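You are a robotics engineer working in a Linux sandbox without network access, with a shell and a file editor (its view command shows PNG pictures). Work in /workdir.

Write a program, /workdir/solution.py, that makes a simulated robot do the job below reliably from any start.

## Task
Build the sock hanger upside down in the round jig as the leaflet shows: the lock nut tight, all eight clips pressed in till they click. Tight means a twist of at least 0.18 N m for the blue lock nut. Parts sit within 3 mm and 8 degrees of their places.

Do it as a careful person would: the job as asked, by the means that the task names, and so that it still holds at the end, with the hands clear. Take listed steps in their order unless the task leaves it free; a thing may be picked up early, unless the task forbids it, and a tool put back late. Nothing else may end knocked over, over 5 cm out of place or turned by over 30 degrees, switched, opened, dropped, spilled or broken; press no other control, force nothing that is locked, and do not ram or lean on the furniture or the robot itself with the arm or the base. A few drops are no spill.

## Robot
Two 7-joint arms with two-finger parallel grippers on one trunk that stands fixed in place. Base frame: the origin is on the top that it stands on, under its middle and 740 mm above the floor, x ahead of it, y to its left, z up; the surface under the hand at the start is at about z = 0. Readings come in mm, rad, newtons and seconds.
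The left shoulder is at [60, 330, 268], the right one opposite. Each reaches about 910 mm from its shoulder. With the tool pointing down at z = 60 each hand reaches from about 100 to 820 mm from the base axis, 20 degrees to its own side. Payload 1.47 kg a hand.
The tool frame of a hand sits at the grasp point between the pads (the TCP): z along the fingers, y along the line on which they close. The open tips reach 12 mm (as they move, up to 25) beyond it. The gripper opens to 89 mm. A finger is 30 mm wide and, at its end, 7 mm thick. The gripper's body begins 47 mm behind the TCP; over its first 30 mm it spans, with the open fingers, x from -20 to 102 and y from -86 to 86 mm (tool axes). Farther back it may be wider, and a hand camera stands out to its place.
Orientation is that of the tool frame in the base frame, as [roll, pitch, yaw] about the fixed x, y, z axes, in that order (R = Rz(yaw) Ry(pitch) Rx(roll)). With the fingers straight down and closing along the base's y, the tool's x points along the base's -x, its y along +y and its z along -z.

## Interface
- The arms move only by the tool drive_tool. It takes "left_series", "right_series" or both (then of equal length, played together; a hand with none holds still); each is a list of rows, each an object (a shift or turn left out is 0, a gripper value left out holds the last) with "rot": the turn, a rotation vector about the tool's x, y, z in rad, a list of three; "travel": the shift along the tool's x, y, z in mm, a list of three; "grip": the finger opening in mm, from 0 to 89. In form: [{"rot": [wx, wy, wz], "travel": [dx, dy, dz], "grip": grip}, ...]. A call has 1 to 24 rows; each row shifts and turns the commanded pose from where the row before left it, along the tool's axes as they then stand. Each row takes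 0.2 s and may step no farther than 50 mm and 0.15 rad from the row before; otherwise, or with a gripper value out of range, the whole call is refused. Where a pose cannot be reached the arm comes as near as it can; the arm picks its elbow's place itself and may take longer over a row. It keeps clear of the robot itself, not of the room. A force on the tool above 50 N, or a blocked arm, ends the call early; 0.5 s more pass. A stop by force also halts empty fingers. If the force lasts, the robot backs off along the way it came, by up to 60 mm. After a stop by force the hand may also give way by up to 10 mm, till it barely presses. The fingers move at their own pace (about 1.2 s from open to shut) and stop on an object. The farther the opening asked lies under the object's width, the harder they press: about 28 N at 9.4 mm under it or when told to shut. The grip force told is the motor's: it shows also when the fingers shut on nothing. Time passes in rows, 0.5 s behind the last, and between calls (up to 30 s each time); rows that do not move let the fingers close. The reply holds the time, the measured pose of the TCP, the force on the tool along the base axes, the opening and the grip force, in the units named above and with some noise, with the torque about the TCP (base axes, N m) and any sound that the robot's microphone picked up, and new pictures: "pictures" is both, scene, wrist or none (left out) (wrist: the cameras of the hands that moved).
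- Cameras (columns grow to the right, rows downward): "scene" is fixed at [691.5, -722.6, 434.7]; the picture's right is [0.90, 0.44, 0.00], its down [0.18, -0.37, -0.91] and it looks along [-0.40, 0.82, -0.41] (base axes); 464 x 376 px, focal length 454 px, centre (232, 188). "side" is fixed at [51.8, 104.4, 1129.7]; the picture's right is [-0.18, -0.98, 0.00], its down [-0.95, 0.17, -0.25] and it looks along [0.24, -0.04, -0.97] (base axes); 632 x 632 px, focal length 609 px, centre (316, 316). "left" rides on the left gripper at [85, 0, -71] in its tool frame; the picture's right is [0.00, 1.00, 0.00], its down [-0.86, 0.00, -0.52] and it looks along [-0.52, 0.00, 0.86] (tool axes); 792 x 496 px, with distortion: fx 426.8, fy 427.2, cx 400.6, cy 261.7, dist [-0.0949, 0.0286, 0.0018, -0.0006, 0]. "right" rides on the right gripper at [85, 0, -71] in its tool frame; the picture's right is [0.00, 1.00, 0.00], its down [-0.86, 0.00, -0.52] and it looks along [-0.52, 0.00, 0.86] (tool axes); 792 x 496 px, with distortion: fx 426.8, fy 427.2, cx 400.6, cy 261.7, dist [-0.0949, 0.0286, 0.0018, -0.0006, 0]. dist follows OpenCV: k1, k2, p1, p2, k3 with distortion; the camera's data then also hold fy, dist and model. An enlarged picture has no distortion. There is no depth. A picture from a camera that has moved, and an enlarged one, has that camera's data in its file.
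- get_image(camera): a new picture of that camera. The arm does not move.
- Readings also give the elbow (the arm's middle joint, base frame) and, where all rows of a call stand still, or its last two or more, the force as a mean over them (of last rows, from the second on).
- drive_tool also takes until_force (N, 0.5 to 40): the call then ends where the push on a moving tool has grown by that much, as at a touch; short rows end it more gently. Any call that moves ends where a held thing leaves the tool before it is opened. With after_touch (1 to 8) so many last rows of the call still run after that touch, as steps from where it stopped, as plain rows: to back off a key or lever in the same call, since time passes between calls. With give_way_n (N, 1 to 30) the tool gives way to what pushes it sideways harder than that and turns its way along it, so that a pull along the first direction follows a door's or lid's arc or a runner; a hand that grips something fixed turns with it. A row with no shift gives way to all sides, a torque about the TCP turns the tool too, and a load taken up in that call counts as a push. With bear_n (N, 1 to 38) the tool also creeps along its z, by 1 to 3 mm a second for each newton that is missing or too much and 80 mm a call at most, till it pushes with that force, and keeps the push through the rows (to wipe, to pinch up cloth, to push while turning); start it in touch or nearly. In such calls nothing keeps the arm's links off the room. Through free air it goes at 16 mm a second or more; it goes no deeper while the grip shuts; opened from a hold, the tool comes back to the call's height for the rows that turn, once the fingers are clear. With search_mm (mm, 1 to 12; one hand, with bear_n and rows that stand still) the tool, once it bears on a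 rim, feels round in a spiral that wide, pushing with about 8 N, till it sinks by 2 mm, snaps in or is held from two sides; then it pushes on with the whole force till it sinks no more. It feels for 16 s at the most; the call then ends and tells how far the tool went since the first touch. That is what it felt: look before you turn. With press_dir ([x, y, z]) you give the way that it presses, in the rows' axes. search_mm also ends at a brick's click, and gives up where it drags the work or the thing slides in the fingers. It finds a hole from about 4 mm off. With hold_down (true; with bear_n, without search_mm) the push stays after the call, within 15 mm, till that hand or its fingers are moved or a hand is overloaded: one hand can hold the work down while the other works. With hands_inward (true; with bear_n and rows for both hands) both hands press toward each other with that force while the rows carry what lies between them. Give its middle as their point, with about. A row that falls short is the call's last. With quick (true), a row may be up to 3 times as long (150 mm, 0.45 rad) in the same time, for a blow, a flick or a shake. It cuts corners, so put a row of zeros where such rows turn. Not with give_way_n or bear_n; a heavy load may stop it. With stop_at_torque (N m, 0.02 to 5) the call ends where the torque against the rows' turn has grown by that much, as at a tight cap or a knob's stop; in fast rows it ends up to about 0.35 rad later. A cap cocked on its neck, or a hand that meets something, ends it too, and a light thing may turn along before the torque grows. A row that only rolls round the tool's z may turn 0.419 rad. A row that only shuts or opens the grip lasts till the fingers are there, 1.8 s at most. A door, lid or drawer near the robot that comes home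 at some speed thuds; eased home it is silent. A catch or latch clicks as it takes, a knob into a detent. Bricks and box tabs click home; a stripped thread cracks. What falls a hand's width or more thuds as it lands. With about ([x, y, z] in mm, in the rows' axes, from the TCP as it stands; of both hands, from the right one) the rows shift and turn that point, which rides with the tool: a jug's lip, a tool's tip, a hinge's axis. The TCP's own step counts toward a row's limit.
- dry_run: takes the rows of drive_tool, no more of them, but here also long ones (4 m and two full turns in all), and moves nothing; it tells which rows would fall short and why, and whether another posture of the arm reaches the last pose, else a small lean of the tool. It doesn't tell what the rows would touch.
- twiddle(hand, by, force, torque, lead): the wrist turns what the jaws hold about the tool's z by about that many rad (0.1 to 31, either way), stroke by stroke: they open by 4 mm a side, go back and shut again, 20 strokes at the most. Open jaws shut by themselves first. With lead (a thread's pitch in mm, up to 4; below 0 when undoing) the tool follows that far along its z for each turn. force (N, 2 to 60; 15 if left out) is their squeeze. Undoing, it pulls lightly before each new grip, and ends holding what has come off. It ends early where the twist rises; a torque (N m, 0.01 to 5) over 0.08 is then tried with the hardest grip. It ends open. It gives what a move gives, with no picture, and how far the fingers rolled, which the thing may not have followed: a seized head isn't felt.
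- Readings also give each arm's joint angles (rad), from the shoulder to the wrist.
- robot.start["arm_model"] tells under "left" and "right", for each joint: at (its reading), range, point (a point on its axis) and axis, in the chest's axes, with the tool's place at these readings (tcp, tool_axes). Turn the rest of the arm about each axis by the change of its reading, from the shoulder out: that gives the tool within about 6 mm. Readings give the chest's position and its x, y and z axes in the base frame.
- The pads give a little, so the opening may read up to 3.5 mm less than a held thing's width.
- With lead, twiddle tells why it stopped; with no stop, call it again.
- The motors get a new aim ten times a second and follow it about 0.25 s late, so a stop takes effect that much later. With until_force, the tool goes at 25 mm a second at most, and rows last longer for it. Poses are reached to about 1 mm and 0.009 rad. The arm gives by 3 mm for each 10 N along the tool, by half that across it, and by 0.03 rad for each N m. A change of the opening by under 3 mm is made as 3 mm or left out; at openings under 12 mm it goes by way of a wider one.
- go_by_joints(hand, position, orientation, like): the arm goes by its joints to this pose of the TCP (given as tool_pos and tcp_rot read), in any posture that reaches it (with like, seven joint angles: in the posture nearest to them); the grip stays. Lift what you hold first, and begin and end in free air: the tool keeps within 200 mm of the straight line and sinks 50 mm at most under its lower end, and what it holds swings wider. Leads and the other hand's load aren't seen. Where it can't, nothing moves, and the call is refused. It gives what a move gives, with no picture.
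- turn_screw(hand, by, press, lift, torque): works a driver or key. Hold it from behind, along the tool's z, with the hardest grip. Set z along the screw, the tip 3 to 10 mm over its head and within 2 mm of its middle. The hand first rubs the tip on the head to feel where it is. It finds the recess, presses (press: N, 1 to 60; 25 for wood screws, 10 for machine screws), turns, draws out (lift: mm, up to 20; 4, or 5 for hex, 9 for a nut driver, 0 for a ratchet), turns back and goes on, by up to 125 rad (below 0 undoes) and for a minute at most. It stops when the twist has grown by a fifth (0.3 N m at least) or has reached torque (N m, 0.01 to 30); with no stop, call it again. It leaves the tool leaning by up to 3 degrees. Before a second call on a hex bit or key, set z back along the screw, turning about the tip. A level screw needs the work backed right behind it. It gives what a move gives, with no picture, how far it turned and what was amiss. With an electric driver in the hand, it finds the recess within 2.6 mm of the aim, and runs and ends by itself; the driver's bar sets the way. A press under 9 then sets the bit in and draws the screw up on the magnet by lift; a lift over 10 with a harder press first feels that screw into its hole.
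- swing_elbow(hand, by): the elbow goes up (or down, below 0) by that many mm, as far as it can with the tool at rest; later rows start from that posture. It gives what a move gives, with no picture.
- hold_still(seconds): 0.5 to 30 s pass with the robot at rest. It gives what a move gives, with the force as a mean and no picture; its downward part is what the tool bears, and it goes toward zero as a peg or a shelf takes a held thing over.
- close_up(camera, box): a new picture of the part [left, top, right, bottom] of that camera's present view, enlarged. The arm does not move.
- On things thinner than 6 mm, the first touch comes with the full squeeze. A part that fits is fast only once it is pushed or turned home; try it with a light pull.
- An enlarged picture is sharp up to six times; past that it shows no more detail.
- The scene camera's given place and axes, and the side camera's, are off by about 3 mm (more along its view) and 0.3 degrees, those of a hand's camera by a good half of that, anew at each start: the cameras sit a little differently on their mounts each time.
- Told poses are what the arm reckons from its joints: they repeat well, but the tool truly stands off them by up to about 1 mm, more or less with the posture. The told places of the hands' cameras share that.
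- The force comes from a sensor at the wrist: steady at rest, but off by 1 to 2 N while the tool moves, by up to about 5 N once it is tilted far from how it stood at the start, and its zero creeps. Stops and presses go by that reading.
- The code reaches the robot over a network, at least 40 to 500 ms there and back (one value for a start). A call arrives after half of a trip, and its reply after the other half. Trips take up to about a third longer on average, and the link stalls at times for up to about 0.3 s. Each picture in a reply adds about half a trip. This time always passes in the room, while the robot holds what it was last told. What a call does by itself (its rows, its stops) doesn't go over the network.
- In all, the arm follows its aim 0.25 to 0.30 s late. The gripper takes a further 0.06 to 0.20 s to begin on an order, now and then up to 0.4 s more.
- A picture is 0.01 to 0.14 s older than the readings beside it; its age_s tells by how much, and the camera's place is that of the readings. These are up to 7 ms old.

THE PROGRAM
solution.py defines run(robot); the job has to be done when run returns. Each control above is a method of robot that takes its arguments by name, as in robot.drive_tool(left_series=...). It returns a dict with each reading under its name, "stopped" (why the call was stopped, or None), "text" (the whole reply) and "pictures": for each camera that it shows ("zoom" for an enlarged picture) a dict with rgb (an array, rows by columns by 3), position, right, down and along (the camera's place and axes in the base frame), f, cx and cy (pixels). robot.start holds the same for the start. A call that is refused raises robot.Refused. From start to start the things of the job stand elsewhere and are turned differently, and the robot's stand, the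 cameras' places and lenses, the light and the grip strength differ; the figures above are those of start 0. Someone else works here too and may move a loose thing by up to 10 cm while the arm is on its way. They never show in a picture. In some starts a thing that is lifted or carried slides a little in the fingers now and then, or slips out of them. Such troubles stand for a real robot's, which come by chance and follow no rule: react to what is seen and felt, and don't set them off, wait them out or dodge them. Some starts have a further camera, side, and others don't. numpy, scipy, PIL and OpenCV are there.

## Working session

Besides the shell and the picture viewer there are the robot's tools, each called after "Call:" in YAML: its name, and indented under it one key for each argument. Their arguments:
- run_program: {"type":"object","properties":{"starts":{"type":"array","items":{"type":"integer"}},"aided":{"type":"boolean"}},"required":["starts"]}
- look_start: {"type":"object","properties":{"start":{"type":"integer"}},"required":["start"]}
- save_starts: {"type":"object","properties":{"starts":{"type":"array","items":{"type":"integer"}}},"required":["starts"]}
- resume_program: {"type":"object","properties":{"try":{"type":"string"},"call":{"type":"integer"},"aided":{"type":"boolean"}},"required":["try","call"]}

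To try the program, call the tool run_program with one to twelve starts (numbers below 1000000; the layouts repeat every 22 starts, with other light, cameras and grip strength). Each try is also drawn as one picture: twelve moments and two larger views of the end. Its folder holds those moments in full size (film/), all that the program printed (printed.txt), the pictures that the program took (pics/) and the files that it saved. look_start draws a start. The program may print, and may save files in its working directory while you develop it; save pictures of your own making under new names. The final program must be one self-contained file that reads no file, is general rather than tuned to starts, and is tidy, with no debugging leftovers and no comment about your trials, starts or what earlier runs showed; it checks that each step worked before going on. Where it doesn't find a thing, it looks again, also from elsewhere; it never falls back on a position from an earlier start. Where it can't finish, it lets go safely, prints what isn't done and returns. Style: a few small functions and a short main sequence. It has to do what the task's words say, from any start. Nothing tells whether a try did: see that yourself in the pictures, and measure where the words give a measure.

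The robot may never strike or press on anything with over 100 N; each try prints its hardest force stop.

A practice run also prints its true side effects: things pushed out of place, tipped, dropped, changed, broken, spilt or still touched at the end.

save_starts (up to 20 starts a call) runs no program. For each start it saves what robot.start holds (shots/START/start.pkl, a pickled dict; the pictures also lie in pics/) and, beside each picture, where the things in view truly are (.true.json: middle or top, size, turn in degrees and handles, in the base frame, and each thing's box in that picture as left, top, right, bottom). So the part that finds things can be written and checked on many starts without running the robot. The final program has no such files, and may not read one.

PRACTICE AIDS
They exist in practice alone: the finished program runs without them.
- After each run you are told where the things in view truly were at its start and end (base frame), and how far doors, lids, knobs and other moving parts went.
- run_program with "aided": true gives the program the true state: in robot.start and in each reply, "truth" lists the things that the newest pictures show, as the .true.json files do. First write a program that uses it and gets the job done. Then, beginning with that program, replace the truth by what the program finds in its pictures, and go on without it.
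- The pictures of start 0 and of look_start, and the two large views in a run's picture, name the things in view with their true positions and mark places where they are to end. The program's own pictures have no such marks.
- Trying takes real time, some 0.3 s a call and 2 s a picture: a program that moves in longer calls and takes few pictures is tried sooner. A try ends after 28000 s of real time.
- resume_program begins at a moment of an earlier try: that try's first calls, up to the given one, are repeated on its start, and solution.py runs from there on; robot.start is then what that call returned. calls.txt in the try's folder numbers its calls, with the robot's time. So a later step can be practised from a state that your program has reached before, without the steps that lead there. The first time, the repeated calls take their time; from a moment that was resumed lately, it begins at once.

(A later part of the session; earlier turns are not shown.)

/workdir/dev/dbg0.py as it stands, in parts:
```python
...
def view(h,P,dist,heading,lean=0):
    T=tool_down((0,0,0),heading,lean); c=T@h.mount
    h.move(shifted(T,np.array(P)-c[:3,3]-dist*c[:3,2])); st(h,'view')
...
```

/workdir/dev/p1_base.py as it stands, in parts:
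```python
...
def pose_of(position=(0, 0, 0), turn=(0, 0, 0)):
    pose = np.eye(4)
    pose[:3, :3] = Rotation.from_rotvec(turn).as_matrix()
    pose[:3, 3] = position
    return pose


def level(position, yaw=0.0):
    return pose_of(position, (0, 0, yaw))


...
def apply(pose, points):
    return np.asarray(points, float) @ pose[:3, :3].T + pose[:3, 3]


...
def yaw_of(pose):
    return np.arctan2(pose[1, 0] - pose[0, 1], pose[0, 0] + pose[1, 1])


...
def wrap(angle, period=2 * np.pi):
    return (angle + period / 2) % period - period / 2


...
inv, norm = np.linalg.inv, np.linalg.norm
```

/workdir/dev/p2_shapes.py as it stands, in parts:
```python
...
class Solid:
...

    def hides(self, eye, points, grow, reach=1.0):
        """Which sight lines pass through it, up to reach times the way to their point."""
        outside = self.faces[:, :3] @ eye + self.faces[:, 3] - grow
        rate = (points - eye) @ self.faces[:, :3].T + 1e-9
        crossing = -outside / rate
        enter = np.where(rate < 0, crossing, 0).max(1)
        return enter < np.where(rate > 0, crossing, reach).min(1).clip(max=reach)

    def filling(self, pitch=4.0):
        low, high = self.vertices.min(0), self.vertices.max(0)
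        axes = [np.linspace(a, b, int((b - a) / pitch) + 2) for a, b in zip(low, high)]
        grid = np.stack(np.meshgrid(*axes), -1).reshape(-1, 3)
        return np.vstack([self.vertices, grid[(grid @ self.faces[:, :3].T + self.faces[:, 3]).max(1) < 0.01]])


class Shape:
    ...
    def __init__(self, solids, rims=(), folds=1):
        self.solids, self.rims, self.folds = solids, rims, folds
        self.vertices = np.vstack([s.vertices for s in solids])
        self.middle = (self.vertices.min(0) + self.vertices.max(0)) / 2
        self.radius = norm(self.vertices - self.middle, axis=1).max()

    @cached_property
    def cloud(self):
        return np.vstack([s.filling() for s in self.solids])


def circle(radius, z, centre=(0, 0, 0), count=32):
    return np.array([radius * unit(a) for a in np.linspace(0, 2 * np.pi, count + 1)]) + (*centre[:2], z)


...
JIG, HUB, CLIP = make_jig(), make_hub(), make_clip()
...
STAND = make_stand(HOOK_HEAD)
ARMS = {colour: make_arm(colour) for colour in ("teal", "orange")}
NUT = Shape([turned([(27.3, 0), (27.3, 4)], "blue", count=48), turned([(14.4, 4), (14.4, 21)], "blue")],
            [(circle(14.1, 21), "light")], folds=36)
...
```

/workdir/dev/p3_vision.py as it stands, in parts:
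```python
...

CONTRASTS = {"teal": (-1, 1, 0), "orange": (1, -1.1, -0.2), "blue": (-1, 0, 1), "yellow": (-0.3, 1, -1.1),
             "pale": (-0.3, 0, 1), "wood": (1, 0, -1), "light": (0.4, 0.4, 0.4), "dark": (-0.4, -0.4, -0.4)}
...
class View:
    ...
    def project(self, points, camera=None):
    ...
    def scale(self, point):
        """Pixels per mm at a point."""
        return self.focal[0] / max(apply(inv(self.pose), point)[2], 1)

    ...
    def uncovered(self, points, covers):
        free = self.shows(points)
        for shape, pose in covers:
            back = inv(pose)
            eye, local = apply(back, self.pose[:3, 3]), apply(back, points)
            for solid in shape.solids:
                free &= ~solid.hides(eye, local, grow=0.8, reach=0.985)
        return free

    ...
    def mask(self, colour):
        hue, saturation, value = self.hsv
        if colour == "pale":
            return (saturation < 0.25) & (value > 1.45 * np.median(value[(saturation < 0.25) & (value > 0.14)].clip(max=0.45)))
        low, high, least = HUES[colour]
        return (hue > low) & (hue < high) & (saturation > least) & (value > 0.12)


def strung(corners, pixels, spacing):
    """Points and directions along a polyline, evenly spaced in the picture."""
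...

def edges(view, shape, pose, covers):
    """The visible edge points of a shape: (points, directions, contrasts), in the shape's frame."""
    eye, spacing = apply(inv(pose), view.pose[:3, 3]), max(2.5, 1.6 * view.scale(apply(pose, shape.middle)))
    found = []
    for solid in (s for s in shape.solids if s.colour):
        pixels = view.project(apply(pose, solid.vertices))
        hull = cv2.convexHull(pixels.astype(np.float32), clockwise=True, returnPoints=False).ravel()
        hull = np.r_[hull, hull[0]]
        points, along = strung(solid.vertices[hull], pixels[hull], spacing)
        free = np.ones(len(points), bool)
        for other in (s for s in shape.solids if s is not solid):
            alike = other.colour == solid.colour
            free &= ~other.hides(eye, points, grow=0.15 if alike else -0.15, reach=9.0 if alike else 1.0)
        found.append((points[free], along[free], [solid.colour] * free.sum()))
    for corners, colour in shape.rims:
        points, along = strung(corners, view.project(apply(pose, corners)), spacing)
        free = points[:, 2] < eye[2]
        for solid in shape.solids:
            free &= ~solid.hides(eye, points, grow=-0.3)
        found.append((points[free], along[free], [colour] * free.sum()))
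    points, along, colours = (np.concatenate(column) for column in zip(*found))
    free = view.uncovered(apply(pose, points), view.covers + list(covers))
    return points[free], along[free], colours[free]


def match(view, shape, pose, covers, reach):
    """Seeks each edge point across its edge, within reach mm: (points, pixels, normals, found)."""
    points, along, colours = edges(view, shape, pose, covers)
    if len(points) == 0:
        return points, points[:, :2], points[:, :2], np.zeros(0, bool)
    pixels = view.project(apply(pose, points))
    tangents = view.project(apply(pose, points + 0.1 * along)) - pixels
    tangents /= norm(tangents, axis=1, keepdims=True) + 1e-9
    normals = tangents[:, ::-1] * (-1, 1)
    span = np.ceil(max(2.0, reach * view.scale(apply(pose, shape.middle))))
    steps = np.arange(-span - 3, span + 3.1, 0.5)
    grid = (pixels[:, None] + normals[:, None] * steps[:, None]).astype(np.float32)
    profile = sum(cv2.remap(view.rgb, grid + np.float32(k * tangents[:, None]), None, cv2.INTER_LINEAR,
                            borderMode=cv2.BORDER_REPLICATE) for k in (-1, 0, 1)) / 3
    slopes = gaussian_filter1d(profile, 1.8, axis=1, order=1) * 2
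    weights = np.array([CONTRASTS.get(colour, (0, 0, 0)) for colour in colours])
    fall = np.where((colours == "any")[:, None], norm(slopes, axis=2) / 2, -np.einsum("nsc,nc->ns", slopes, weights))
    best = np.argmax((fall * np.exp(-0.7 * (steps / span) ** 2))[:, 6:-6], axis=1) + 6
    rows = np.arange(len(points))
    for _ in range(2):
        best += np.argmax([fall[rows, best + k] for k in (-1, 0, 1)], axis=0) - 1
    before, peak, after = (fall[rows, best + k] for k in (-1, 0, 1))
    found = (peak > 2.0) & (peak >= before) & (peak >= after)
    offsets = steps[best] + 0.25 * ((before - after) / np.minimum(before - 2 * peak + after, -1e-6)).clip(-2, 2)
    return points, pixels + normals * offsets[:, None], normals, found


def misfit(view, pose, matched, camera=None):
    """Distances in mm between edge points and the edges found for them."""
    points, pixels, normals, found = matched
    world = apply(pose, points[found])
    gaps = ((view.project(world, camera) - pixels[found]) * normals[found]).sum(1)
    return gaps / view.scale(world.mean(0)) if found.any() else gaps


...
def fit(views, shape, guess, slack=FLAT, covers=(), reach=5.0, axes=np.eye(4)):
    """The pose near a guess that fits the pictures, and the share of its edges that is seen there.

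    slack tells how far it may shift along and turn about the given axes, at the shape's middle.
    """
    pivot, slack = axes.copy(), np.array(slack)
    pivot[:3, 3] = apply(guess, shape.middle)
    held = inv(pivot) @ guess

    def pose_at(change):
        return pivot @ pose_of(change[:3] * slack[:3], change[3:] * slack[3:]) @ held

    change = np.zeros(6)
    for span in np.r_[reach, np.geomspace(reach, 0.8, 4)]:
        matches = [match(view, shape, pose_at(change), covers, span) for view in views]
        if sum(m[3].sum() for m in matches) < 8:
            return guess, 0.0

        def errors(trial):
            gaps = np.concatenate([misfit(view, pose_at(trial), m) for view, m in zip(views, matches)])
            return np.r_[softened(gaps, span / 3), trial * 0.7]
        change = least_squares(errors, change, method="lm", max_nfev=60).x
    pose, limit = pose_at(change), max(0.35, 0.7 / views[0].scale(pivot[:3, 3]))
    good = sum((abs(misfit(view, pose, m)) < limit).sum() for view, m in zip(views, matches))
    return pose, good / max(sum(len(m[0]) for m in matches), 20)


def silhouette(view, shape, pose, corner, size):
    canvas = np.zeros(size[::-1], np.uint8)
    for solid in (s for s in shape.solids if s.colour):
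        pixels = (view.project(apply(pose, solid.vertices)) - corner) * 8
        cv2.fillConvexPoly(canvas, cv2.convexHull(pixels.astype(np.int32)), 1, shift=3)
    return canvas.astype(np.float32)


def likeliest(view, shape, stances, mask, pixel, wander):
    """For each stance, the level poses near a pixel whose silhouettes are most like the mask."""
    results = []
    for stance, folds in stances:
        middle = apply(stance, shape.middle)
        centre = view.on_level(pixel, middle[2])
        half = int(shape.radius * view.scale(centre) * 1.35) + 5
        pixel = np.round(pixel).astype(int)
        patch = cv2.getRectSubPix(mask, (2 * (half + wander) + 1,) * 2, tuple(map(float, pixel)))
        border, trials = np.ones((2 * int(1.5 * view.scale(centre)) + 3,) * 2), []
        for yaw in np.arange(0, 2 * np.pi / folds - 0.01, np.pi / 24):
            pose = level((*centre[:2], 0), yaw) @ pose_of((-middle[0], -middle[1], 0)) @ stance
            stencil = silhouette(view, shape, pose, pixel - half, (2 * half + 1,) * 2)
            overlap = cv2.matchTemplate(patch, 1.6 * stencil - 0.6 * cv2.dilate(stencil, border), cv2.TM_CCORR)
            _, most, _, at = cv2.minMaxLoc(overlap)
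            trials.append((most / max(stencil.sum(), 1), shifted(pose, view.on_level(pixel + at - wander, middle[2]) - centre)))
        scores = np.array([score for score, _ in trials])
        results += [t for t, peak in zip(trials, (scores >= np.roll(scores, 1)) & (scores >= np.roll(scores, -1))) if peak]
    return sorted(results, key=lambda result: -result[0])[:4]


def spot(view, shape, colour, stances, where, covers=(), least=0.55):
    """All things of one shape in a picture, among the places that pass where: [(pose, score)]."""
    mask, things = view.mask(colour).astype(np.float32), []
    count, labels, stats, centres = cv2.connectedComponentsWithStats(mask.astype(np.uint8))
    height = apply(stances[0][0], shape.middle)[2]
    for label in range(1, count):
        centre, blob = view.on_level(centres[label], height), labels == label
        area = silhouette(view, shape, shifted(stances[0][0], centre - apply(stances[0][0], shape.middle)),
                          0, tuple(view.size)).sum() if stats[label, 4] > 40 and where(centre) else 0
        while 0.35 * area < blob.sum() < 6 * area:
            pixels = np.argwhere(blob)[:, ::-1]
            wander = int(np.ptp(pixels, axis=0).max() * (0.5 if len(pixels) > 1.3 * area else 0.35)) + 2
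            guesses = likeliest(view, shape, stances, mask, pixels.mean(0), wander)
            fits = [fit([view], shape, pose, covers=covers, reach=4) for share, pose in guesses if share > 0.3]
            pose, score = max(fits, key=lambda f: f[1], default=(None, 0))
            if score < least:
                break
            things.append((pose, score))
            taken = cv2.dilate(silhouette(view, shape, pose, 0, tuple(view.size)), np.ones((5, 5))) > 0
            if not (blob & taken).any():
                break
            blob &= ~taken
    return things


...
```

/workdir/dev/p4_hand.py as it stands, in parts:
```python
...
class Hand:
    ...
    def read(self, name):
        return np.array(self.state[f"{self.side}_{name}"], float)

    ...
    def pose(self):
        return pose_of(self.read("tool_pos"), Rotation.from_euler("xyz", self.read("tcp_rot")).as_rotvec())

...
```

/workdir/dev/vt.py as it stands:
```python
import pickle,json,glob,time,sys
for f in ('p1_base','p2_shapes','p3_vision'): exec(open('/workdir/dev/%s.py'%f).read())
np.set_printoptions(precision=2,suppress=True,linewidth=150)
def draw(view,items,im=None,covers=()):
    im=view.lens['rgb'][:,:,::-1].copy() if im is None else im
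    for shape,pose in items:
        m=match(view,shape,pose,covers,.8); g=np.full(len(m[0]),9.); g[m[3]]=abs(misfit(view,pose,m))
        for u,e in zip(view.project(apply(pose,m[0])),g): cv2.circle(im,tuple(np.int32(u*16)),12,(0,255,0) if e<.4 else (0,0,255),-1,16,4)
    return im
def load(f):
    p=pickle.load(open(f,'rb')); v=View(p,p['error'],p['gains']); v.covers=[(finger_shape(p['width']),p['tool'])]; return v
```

View /tmp/a.png

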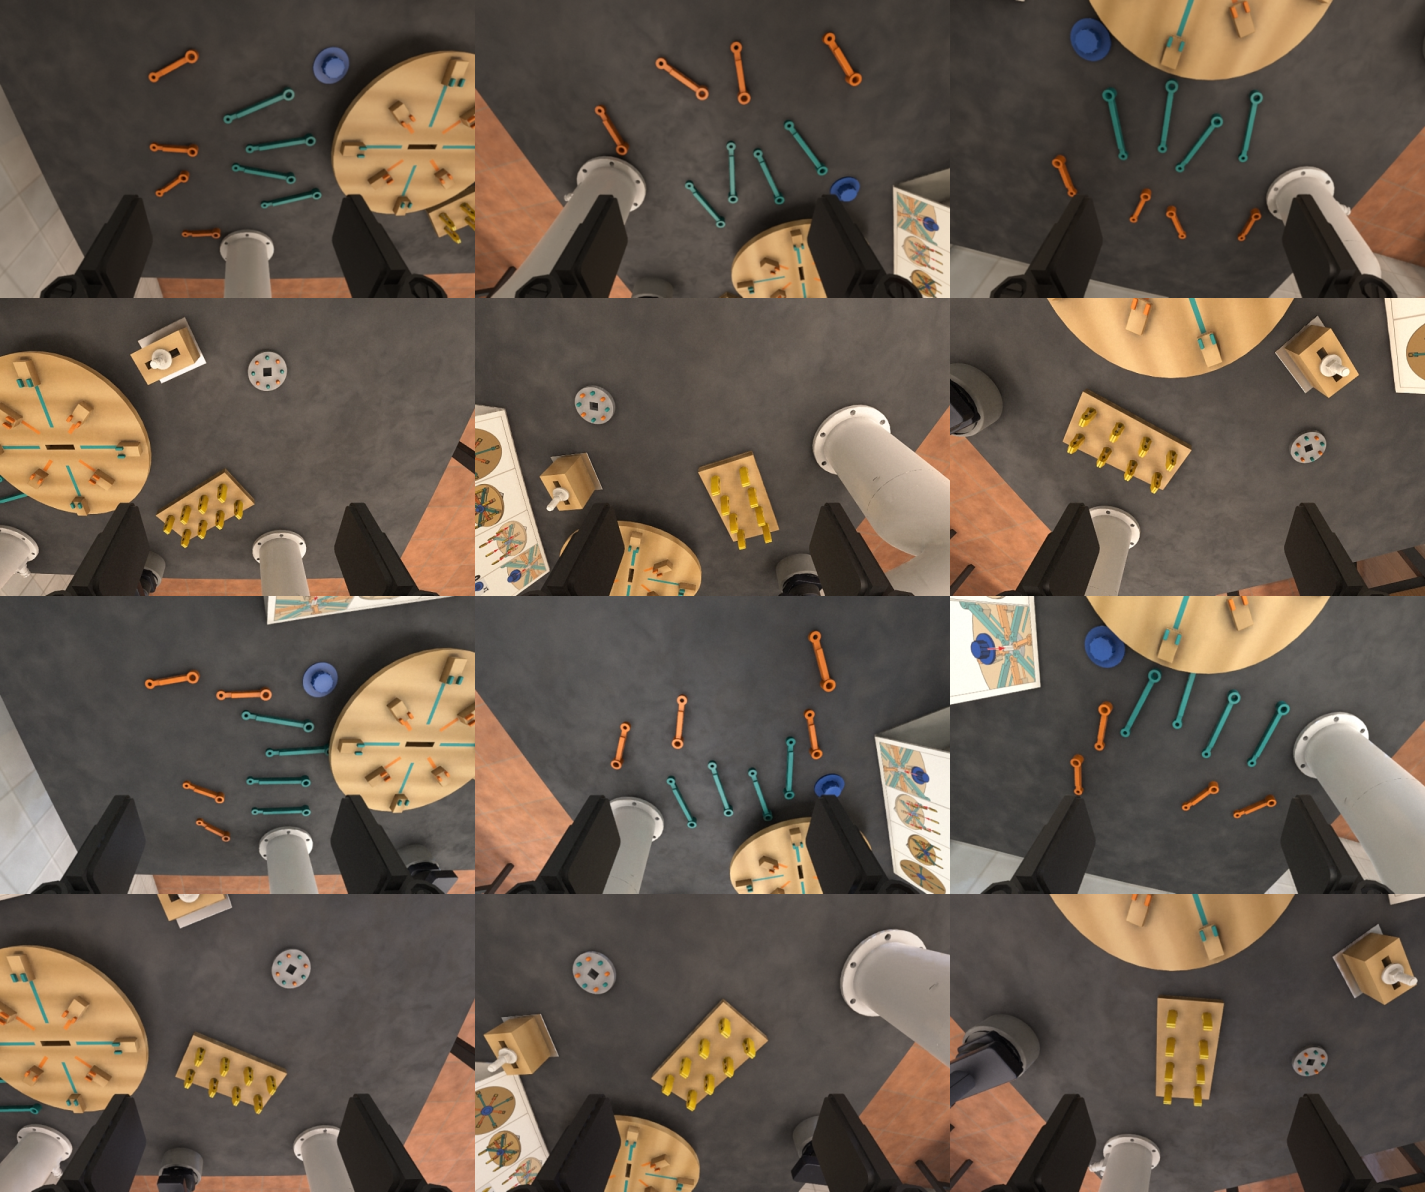

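```bash
cd /workdir; python3 - <<'EOF'
import re
p=open('dev/p2_shapes.py').read()
old=p[p.index('    def hides(self'):p.index('    def filling(')]
new='''    def hides(self, eye, points, grow, reach=1.0):
        """Which sight lines pass through it, grown by grow, up to reach times the way to their point."""
        outside = self.faces[:, :3] @ eye + self.faces[:, 3] - np.reshape(grow, (-1, 1))
        rate = (points - eye) @ self.faces[:, :3].T + 1e-9
        crossing = -outside / rate
        return np.where(rate < 0, crossing, 0).max(1) < np.where(rate > 0, crossing, 99).min(1).clip(max=reach)

'''
p=p.replace(old,new)
p=p.replace('''        self.radius = norm(self.vertices - self.middle, axis=1).max()
''','''        self.radius = norm(self.vertices - self.middle, axis=1).max()
        self.centres = np.array([s.vertices.mean(0) for s in solids])
        self.radii = np.array([norm(s.vertices - c, axis=1).max() for s, c in zip(solids, self.centres)])

    def in_line(self, eye, points):
        """The numbers of the solids that may stand in line with the eye and one of the points."""
        rays, toward = points - eye, self.centres - eye
        along = toward @ (rays / norm(rays, axis=1, keepdims=True)).T
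        return np.flatnonzero(((toward ** 2).sum(1)[:, None] - along.clip(0) ** 2 < (self.radii[:, None] + 1) ** 2).any(1))
''')
open('dev/p2_shapes.py','w').write(p)
p=open('dev/p3_vision.py').read()
p=p.replace('''            for solid in shape.solids:
                free &= ~solid.hides(eye, local, grow=0.8, reach=0.985)''','''            for number in shape.in_line(eye, local):
                free &= ~shape.solids[number].hides(eye, local, grow=0.8, reach=0.985)''')
old=p[p.index('def edges('):p.index('def match(')]
new='''def edges(view, shape, pose, covers):
    """The visible edge points of a shape: (points, directions, contrasts), in the shape's frame."""
    eye, spacing = apply(inv(pose), view.pose[:3, 3]), max(2.5, 1.6 * view.scale(apply(pose, shape.middle)))
    lines = [(corners, colour, -1) for corners, colour in shape.rims if corners[0, 2] < eye[2]]
    for number, solid in enumerate(shape.solids):
        if solid.colour:
            pixels = view.project(apply(pose, solid.vertices)).astype(np.float32)
            hull = cv2.convexHull(pixels, clockwise=True, returnPoints=False).ravel()
            lines.append((solid.vertices[np.r_[hull, hull[0]]], solid.colour, number))
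    columns = []
    for corners, colour, owner in lines:
        points, along = strung(corners, view.project(apply(pose, corners)), spacing)
        columns.append((points, along, [colour] * len(points), [owner] * len(points)))
    points, along, colours, owners = (np.concatenate(column) for column in zip(*columns))
    free = view.uncovered(apply(pose, points), view.covers + list(covers))
    for number in shape.in_line(eye, points):
        solid = shape.solids[number]
        alike = (owners >= 0) & (colours == solid.colour)
        free &= (owners == number) | ~solid.hides(eye, points, np.where(alike, 0.15, -0.25), np.where(alike, 9, 1))
    return points[free], along[free], colours[free]


'''
p=p.replace(old,new)
open('dev/p3_vision.py','w').write(p)
EOF
cat > /tmp/t4.py <<'EOF'
exec(open('/workdir/dev/vt.py').read())
cv2.setNumThreads(1)
K={'left':[('teal',ARMS['teal'],'teal',0),('orange',ARMS['orange'],'orange',0),('nut',NUT,'blue',0)],'right':[('hub',HUB,'pale',0),('hook',STAND,'pale',58),('clip',CLIP,'yellow',16)]}
for i in map(int,sys.argv[1:]):
  truth=[t for f in glob.glob(f'shots/{i}/pics/*.true.json') for t in json.load(open(f))['things']]
  for h in ('left','right'):
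    for k in range(3):
        v=load(f'runs/007_start{i}/{h}{k}.pkl'); jig=v.lens['jig']; v.covers.append((JIG,jig)); t=time.time(); out=[]
        for nm,sh,c,z in K[h]:
            r=spot(v,sh,c,[(level((0,0,z)),sh.folds)],lambda c:abs(c[1])<680 and 40<c[0]<680 and norm(c[:2]-jig[:2,3])>110,least=.35)
            o=[]
            for p,sc in r:
                m=apply(p,sh.middle); d=min([(norm(m[:2]-t_['centre'][:2]),wrap(yaw_of(p)-np.radians(t_['yaw']),2*np.pi/sh.folds)) for t_ in truth if nm in t_['name']],default=(0,0))
                o.append(f'{sc:.1f}'[1 if sc<.95 else 0:]+('' if (d[0]<2 and abs(d[1])<.06) or (nm=='clip' and 42<d[0]<55) else f'[{d[0]:.0f},{np.degrees(d[1]):.0f}]'))
            out.append(f'{nm}{len(r)}:'+' '.join(o))
        print(i,h[0],k,' | '.join(out),f'{time.time()-t:.1f}s')
EOF
export OMP_NUM_THREADS=1 OPENBLAS_NUM_THREADS=1; (python3 /tmp/t4.py 0 1 2 3 4 > /tmp/o1 2>&1 & python3 /tmp/t4.py 5 6 7 8 9 >/tmp/o2 2>&1; wait); cat /tmp/o1 /tmp/o2
```

```text
0 l 0 teal4:.7 .8[2,-1] .7[3,-1] .6[3,-1] | orange4:.8 .8 .7 .8[4,-1] | nut1:.9 6.2s
0 l 1 teal4:.9[3,0] .8[4,-1] .8[4,-1] .6[3,-1] | orange4:.9[3,-1] .6 .7 .9[3,-1] | nut1:.8 4.9s
0 l 2 teal4:.9 .9 .7 .7 | orange4:.9[2,-1] .8 .9 .8[3,-1] | nut1:.8 5.0s
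0 r 0 hub1:.8 | hook0: | clip8:.8 .8 .8[2,-79] .8[1,-21] .8[1,-78] .8[2,-86] .8[2,-88] .8[0,71] 7.2s
0 r 1 hub1:.9[2,0] | hook1:.8[3,-0] | clip8:.7[3,-4] .8 .7[3,-3] .8[1,-13] .8[5,83] .8 .8[2,-5] .7[3,-5] 5.6s
0 r 2 hub1:.8 | hook0: | clip8:.8 .9 .8 .9 .8[3,-2] .9 .8[3,0] .9[3,3] 8.2s
1 l 0 teal4:.7 .8 .8 .9 | orange4:.8 .9 .9 .9 | nut1:1.0 4.9s
1 l 1 teal4:.8 .9 .9 .7 | orange4:1.0[2,0] .9 .6 1.0 | nut1:.7 4.6s
1 l 2 teal4:1.0 .7 .7 .8 | orange4:.9 1.0 .8 .9 | nut1:.9 3.8s
1 r 0 hub1:.9[2,-1] | hook1:.8[3,-1] | clip8:.8 .8 .8[3,-6] .8[4,-10] .8[4,-1] .7[4,-3] .8[4,-3] .8[4,-7] 5.9s
1 r 1 hub1:.9[4,-1] | hook1:.9[5,-1] | clip7:.8[2,4] .8 .7[2,11] .7[2,11] .7 .7[4,-3] .8[4,-1] 5.7s
1 r 2 hub1:.8[4,-1] | hook1:.8[2,-1] | clip8:.9[2,-0] .9 .9 .7[2,2] .9 .8[2,7] .8 .7[3,-16] 7.9s
2 l 0 teal4:.8 .9 .9 1.0 | orange4:.9 .8 .9 .9 | nut1:.8 5.0s
2 l 1 teal4:.9 .9 .9 .9 | orange4:1.0 .7 1.0 1.0 | nut1:.7 3.8s
2 l 2 teal4:.8 .6[3,-180] .7 1.0 | orange4:1.0 1.0 1.0 .9 | nut1:.9 4.4s
2 r 0 hub1:.7 | hook2:.7 .7 | clip5:.9 .9 .9 .8 .7 4.3s
2 r 1 hub1:.9 | hook1:.8 | clip8:.6 .9 .8 .7[1,6] .8[2,4] .7[2,7] .8[1,4] .7[0,-79] 7.5s
2 r 2 hub1:.8 | hook1:.8 | clip8:.6[0,81] .8 .7[1,-6] .7[0,-37] .7 .7[3,80] .7 .7[2,-6] 7.3s
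3 l 0 teal4:.7 .9 .9 .9 | orange4:.8 .9 .9 .9 | nut1:1.0 6.1s
3 l 1 teal4:.9 .9 .7 .9 | orange3:.9[2,-0] .8 .6 | nut1:.7 3.3s
3 l 2 teal4:.7 .7 .9 .7 | orange4:1.0 1.0 1.0 1.0[3,-1] | nut1:.8 5.4s
3 r 0 hub1:.8 | hook0: | clip8:.8 .8 .8 .8 .7 .8 .7[1,6] .8[1,10] 8.5s
3 r 1 hub1:.9 | hook1:.6 | clip8:1.0 .9[1,-4] 1.0 .9[1,-8] .9[1,4] .8[1,-12] .7[2,5] .7[1,7] 7.9s
3 r 2 hub1:.7[2,1] | hook1:.5 | clip8:.6[6,-4] .5[6,7] .7[7,-3] .6[6,5] .6[2,1] .7 .8[1,-4] .6 9.2s
4 l 0 teal4:.7 .7 .6 .8 | orange4:.8 .9 .9 .9 | nut1:.9 5.4s
4 l 1 teal4:.9[2,0] .7[2,0] .8 .9[2,1] | orange4:.5 .6 1.0 .9 | nut1:.8 4.8s
4 l 2 teal4:.6 .9 .6 .8 | orange4:.9 .9 1.0 .9 | nut1:.8 4.3s
4 r 0 hub1:.9 | hook0: | clip7:.8 .9 .7 .9 .9 .7[0,89] .6[1,-57] 5.0s
4 r 1 hub1:.9 | hook1:.8 | clip8:1.0 .9[1,-6] .8 .8[1,-4] .7 .7[1,-19] .7[1,-78] .8[0,8] 6.3s
4 r 2 hub1:.8 | hook1:.8 | clip8:.8[2,-4] .9 .7[6,-3] .8 .7[40,-4] .8[1,-4] .7 .8 7.0s
5 l 0 teal4:.9 .9 .8 .6 | orange4:.7 .9 .9 .9 | nut1:.8 6.2s
5 l 1 teal4:.9 .8 .8 .8 | orange4:.6 .8 .8 .8 | nut1:.8 5.9s
5 l 2 teal4:.7 .7 1.0 .7 | orange4:.8 .9 .9 .9 | nut1:.9 7.1s
5 r 0 hub1:.8 | hook1:.8 | clip8:.9 .8[0,4] .7 .7 .7[2,7] .8 .7[1,6] .8[3,14] 6.9s
5 r 1 hub1:.9 | hook1:.8 | clip8:.9 .9 .8 .9 .8[1,-4] .8[0,8] .8[1,-4] .8[1,-10] 5.1s
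5 r 2 hub1:.8 | hook1:.7 | clip8:.9 .8[1,3] .8 .6[7,5] .7 .7 .6[3,3] .7 7.6s
6 l 0 teal4:.9 1.0 .9[2,-0] 1.0[4,-1] | orange4:.8 .9[2,-0] .9[2,-0] .9[2,-0] | nut1:1.0 6.1s
6 l 1 teal4:.7 1.0[2,-0] 1.0[3,-1] .9[3,-1] | orange3:1.0 1.0[2,-1] .9 | nut1:.8 3.8s
6 l 2 teal4:.4[3,179] .9 .9 .7 | orange4:.9 1.0[3,-0] 1.0[3,-0] .9[3,-1] | nut1:.8 5.7s
6 r 0 hub1:.9 | hook1:.6 | clip8:.8 .8 .7[3,23] .8 .8[2,6] .8 .8[2,11] .8[2,13] 6.4s
6 r 1 hub1:.9 | hook1:.6 | clip8:.8 .8 .7[1,-5] .9[1,4] .9[2,-10] .7[1,8] .8[1,-15] .9[1,7] 6.7s
6 r 2 hub1:.8 | hook1:.8 | clip8:.7[2,5] .9[1,4] .6[7,5] .6[1,-82] .7[7,6] .7 .8[7,5] .7 9.1s
7 l 0 teal4:.7 .8 .9 .7 | orange4:.8 .8 .8 .9 | nut1:.8 7.0s
7 l 1 teal4:.7 .9 .7 .8 | orange3:.8 .7 .9 | nut1:.8 4.6s
7 l 2 teal4:.9 .7 .9 .9 | orange4:.9 .9 .7 .8 | nut1:.8 5.2s
7 r 0 hub1:.8 | hook1:.9 | clip7:.8 .8 .8 .8 .7 .7[2,70] .8[2,-3] 6.2s
7 r 1 hub1:.9 | hook2:.9 .5[224,-87] | clip8:.8 .7[0,9] .7 .8[3,15] .8[0,6] .8[0,7] .8[1,10] .7[1,26] 7.2s
7 r 2 hub1:.8 | hook1:.8 | clip5:1.0 .9 1.0[1,4] .8 .9 6.8s
8 l 0 teal4:.9[2,-0] .8 .8 .9[3,0] | orange4:.9[3,0] .9 .9 .9 | nut1:.8 5.2s
8 l 1 teal4:.9[4,-1] .9[4,-0] .8[4,-0] .9[4,-0] | orange4:.9[3,-0] 1.0[4,0] .8 .9 | nut1:.7 5.7s
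8 l 2 teal4:.7[5,180] .7 .7 .7 | orange4:1.0[2,0] .8 .8 .9 | nut1:.9 5.5s
8 r 0 hub1:.7 | hook1:.9 | clip8:.8 .8 .8 .8 .7[0,-87] .6[0,63] .8[2,-2] .8[0,-88] 7.8s
8 r 1 hub1:.8 | hook1:.7[2,-1] | clip8:.9 .7[2,9] .8 .7[1,-80] .7[3,9] .7[3,8] .7[3,9] .7[3,9] 7.0s
8 r 2 hub1:.8 | hook0: | clip8:1.0 .9 .8 .9[1,6] .8 .8[1,-4] .8 .8[2,-7] 5.9s
9 l 0 teal4:.7 .7 .9 .9 | orange4:.8 .8 .9[2,-0] .8[3,0] | nut1:1.0 4.9s
9 l 1 teal4:.7 .7 .9 .7 | orange4:.9 .7 1.0 1.0 | nut1:.7 4.1s
9 l 2 teal4:.9 .6[3,-180] .7 .9 | orange4:.9 1.0 .9 1.0 | nut1:.8 6.0s
9 r 0 hub1:.4[2,29] | hook2:.4[1,83] .4[1,83] | clip8:.8 .8 .8 .7[0,4] .8 .7[1,-58] .8[1,7] .8[0,8] 7.0s
9 r 1 hub1:.5[3,27] | hook0: | clip8:1.0 .9 1.0[0,-5] .8[1,-10] .8 .7[1,10] .8[1,-12] .7[1,6] 5.7s
9 r 2 hub1:.8[2,-0] | hook1:.9 | clip8:.9 .9 .8 .7 .7 .6 .8[1,-6] .8 5.8s
```

```bash
cd /workdir; python3 - <<'EOF'
p=open('dev/p1_base.py').read()
p=p.replace("pose[:3, :3] = Rotation.from_rotvec(turn).as_matrix()","pose[:3, :3] = cv2.Rodrigues(np.array(turn, float))[0]")
open('dev/p1_base.py','w').write(p)
EOF
export OMP_NUM_THREADS=1 OPENBLAS_NUM_THREADS=1; python3 -m cProfile -s tottime /tmp/t4.py 9 2>&1 | head -36
cat > /tmp/t5.py <<'EOF'
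exec(open('/workdir/dev/vt.py').read())
ims=[]
for i,k in ((0,0),(0,2),(3,0),(4,0),(8,2),(9,1)):
    v=load(f'runs/007_start{i}/right{k}.pkl')
    truth=[t for f in glob.glob(f'shots/{i}/pics/*.true.json') for t in json.load(open(f))['things'] if 'hook' in t['name']][0]
    u=v.project([*truth['centre'][:2],62])
    c=cv2.getRectSubPix(v.rgb,(130,130),tuple(map(float,u))).clip(0,255).astype(np.uint8)[:,:,::-1]
    m=cv2.getRectSubPix(v.mask('pale').astype(np.uint8)*255,(130,130),tuple(map(float,u)))
    ims.append(cv2.resize(np.vstack([c,np.dstack([m]*3)]),None,fx=1.7,fy=1.7))
cv2.imwrite('/tmp/a.png',np.hstack(ims))
EOF
python3 /tmp/t5.py
```

```text
9 l 0 teal4:.7 .7 .9 .9 | orange4:.8 .8 .9[2,-0] .8[3,0] | nut1:1.0 6.2s
9 l 1 teal4:.7 .7 .9 .7 | orange4:.9 .7 1.0 1.0 | nut1:.7 5.1s
9 l 2 teal4:.9 .6[3,-180] .7 .9 | orange4:.9 1.0 .9 1.0 | nut1:.8 7.4s
9 r 0 hub1:.4[2,29] | hook2:.4[1,83] .4[1,83] | clip8:.8 .8 .8 .7[0,4] .8 .7[1,-58] .8[1,7] .8[0,8] 9.8s
9 r 1 hub1:.5[3,27] | hook0: | clip8:1.0 .9 1.0[0,-5] .8[1,-10] .8 .7[1,10] .8[1,-12] .7[1,6] 8.3s
9 r 2 hub1:.8[2,-0] | hook1:.9 | clip8:.9 .9 .8 .7 .7 .6 .8[1,-6] .8 6.6s
         21174797 function calls (21142255 primitive calls) in 44.378 seconds

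   Ordered by: internal time

   ncalls  tottime  percall  cumtime  percall filename:lineno(function)
   131601    5.020    0.000   12.043    0.000 <string>:25(project)
     2072    3.579    0.002    3.579    0.002 {matchTemplate}
   246751    2.342    0.000    5.230    0.000 _linalg.py:557(inv)
   382786    2.215    0.000    2.339    0.000 <string>:45(apply)
   109481    2.092    0.000   18.557    0.000 <string>:129(misfit)
   121992    1.868    0.000    2.554    0.000 _index_tricks_impl.py:344(__getitem__)
   549163    1.551    0.000    1.588    0.000 _methods.py:98(_clip)
   438608    1.503    0.000    1.503    0.000 {method 'reduce' of 'numpy.ufunc' objects}
   116947    1.473    0.000    1.473    0.000 {Rodrigues}
   131601    1.012    0.000    1.169    0.000 shape_base.py:380(stack)
   110506    0.948    0.000    3.608    0.000 <string>:154(pose_at)
   109278    0.860    0.000   26.040    0.000 <string>:163(errors)
   109278    0.820    0.000    0.820    0.000 <string>:137(softened)
   109661    0.680    0.000    1.494    0.000 _methods.py:117(_mean)
   116947    0.611    0.000    2.791    0.000 <string>:22(pose_of)
    15591    0.558    0.000   25.099    0.002 _numdiff.py:663(_dense_difference)
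   773065    0.500    0.000    0.534    0.000 {built-in method numpy.array}
   119409    0.485    0.000    0.653    0.000 _twodim_base_impl.py:176(eye)
    93546    0.452    0.000   24.111    0.000 _numdiff.py:871(__call__)
   246763    0.430    0.000    0.844    0.000 _linalg.py:207(_commonType)
    15591    0.419    0.000   27.160    0.002 _numdiff.py:278(approx_derivative)
  1462132    0.416    0.000    0.461    0.000 {built-in method builtins.isinstance}
   423637    0.400    0.000    0.400    0.000 {method 'astype' of 'numpy.ndarray' objects}
   543377    0.378    0.000    1.945    0.000 {method 'clip' of 'numpy.ndarray' objects}
   109661    0.326    0.000    0.391    0.000 _methods.py:75(_count_reduce_items)
```

View /tmp/a.png

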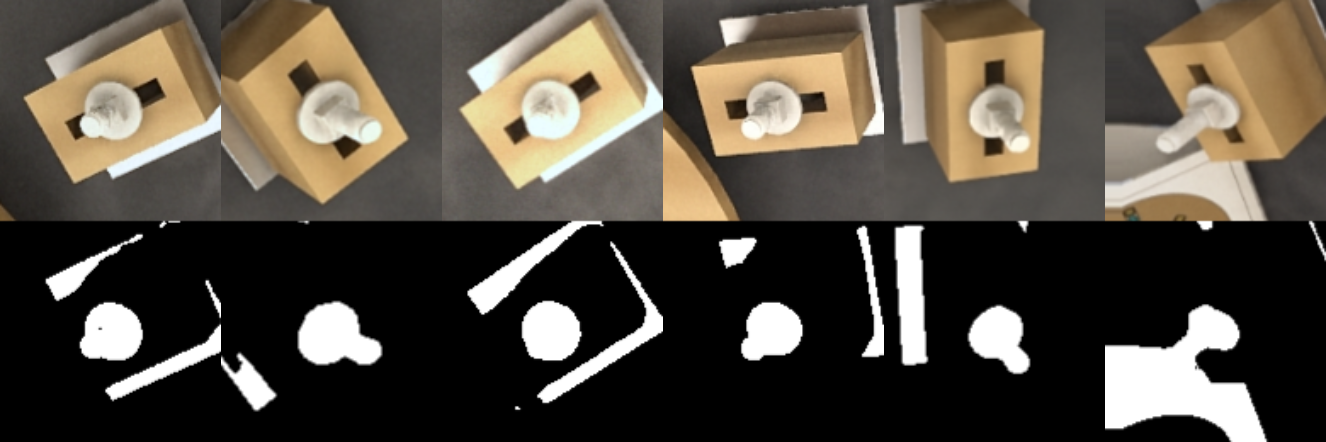

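```bash
cd /workdir; python3 - <<'EOF'
p=open('dev/p3_vision.py').read()
old=p[p.index('    change = np.zeros(6)\n    for span'):p.index('def silhouette(')]
new='''    def gaps_at(change):
        return np.concatenate([misfit(view, pose_at(change), m) for view, m in zip(views, matches)])

    change = np.zeros(6)
    for span in np.r_[reach, np.geomspace(reach, 0.8, 4)]:
        matches = [match(view, shape, pose_at(change), covers, span) for view in views]
        gaps, step = gaps_at(change), np.zeros(6)
        if len(gaps) < 8:
            return guess, 0.0
        rates = np.array([gaps_at(change + nudge) - gaps for nudge in np.eye(6) * 1e-3]) * 1e3
        for _ in range(8):
            weighted = rates / (1 + ((gaps + step @ rates) * 3 / span) ** 2)
            step = -np.linalg.solve(weighted @ rates.T + np.eye(6) / 2, weighted @ gaps + change / 2)
        change = change + step
    good = abs(gaps_at(change)) < max(0.35, 0.7 / views[0].scale(pivot[:3, 3]))
    return pose_at(change), good.sum() / max(sum(len(m[0]) for m in matches), 20)


'''
p=p.replace(old,new)
p=p.replace('''        for yaw in np.arange(0, 2 * np.pi / folds - 0.01, np.pi / 24):''','''        for yaw in np.arange(0, 2 * np.pi / folds - 0.01, min(7 / norm(shape.vertices[:, :2] - shape.middle[:2], axis=1).max(), 0.4)):''')
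old=p[p.index('        scores = np.array([score for score, _ in trials])'):p.index('def spot(')]
new='''        results += trials
    least = max(0.3, 0.75 * max(share for share, _ in results))
    return [pose for share, pose in results if share > least]


'''
p=p.replace(old,new)
p=p.replace('''            guesses = likeliest(view, shape, stances, mask, pixels.mean(0), wander)
            fits = [fit([view], shape, pose, covers=covers, reach=4) for share, pose in guesses if share > 0.3]''','''            fits = [fit([view], shape, guess, covers=covers, reach=4)
                    for guess in likeliest(view, shape, stances, mask, pixels.mean(0), wander)]''')
p=p.replace('''    slopes = gaussian_filter1d(profile, 1.8, axis=1, order=1) * 2
''','''    slopes = gaussian_filter1d(TONE(profile), 1.8, axis=1, order=1) * 2
''')
p=p.replace('CONTRASTS = {','TONE=lambda p:p\nCONTRASTS = {')
open('dev/p3_vision.py','w').write(p)
EOF
cat > /tmp/t6.py <<'EOF'
exec(open('/workdir/dev/vt.py').read())
cv2.setNumThreads(1)
K={'left':[('teal',ARMS['teal'],'teal',0),('orange',ARMS['orange'],'orange',0),('nut',NUT,'blue',0)],'right':[('hub',HUB,'pale',0),('hook',STAND,'pale',58),('clip',CLIP,'yellow',16)]}
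items=[]
for i in (2,3,5,7):
  for h in ('left','right'):
    for k in range(2):
        v=load(f'runs/007_start{i}/{h}{k}.pkl'); jig=v.lens['jig']; v.covers.append((JIG,jig)); t=time.time()
        for nm,sh,c,z in K[h]:
            items+=[(nm,v,sh,p) for p,sc in spot(v,sh,c,[(level((0,0,z)),sh.folds)],lambda c:abs(c[1])<680 and 40<c[0]<680 and norm(c[:2]-jig[:2,3])>110,least=.5)]
        print(round(time.time()-t,1),end=' ')
print()
for name,f in [('lin',lambda p:p),('sqrt',lambda p:20*np.sqrt(p)),('log',lambda p:100*np.log(p+15))]:
    TONE=f; r={}
    for nm,v,sh,p in items:
        q,sc=fit([v],sh,p,reach=2); r.setdefault(nm,[]).append(sc)
    print(name,{k:(len(x),round(np.mean(x),2),round(min(x),2)) for k,x in r.items()})
EOF
python3 /tmp/t6.py | sed 's/np.float64//g'
```

```text
2.2 1.8 2.5 3.7 2.1 1.6 3.5 2.9 2.1 1.9 2.9 2.5 2.3 1.6 3.6 4.1 
lin {'teal': (32, (0.83), (0.58)), 'orange': (30, (0.83), (0.64)), 'nut': (8, (0.8), (0.68)), 'hub': (8, (0.82), (0.74)), 'hook': (12, (0.74), (0.45)), 'clip': (60, (0.79), (0.62))}
sqrt {'teal': (32, (0.8), (0.5)), 'orange': (30, (0.58), (0.42)), 'nut': (8, (0.68), (0.53)), 'hub': (8, (0.8), (0.74)), 'hook': (12, (0.51), (0.36)), 'clip': (60, (0.7), (0.55))}
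log {'teal': (32, (0.74), (0.46)), 'orange': (30, (0.48), (0.37)), 'nut': (8, (0.62), (0.51)), 'hub': (8, (0.78), (0.69)), 'hook': (12, (0.45), (0.3)), 'clip': (60, (0.68), (0.4))}
```

```bash
cd /workdir; python3 - <<'EOF'
p=open('dev/p3_vision.py').read()
p=p.replace('TONE=lambda p:p\n','').replace('TONE(profile)','profile')
open('dev/p3_vision.py','w').write(p)
EOF
cat > /tmp/t7.py <<'EOF'
exec(open('/workdir/dev/vt.py').read())
ims=[]
for i,n in ((9,'right2'),(9,'right1'),(8,'right2')):
    v=load(f'runs/007_start{i}/{n}.pkl'); im=v.lens['rgb'][:,:,::-1].copy()
    for r,z in ((55,0),(55,60),(55,120)):
        for u in v.project(circle(r,z,(30,0,0))): cv2.circle(im,tuple(np.int32(u)),2,(0,255,0),-1)
    ims.append(cv2.resize(im,None,fx=.6,fy=.6,interpolation=3))
cv2.imwrite('/tmp/a.png',np.hstack(ims))
EOF
python3 /tmp/t7.py
```

```text
(no output)
```

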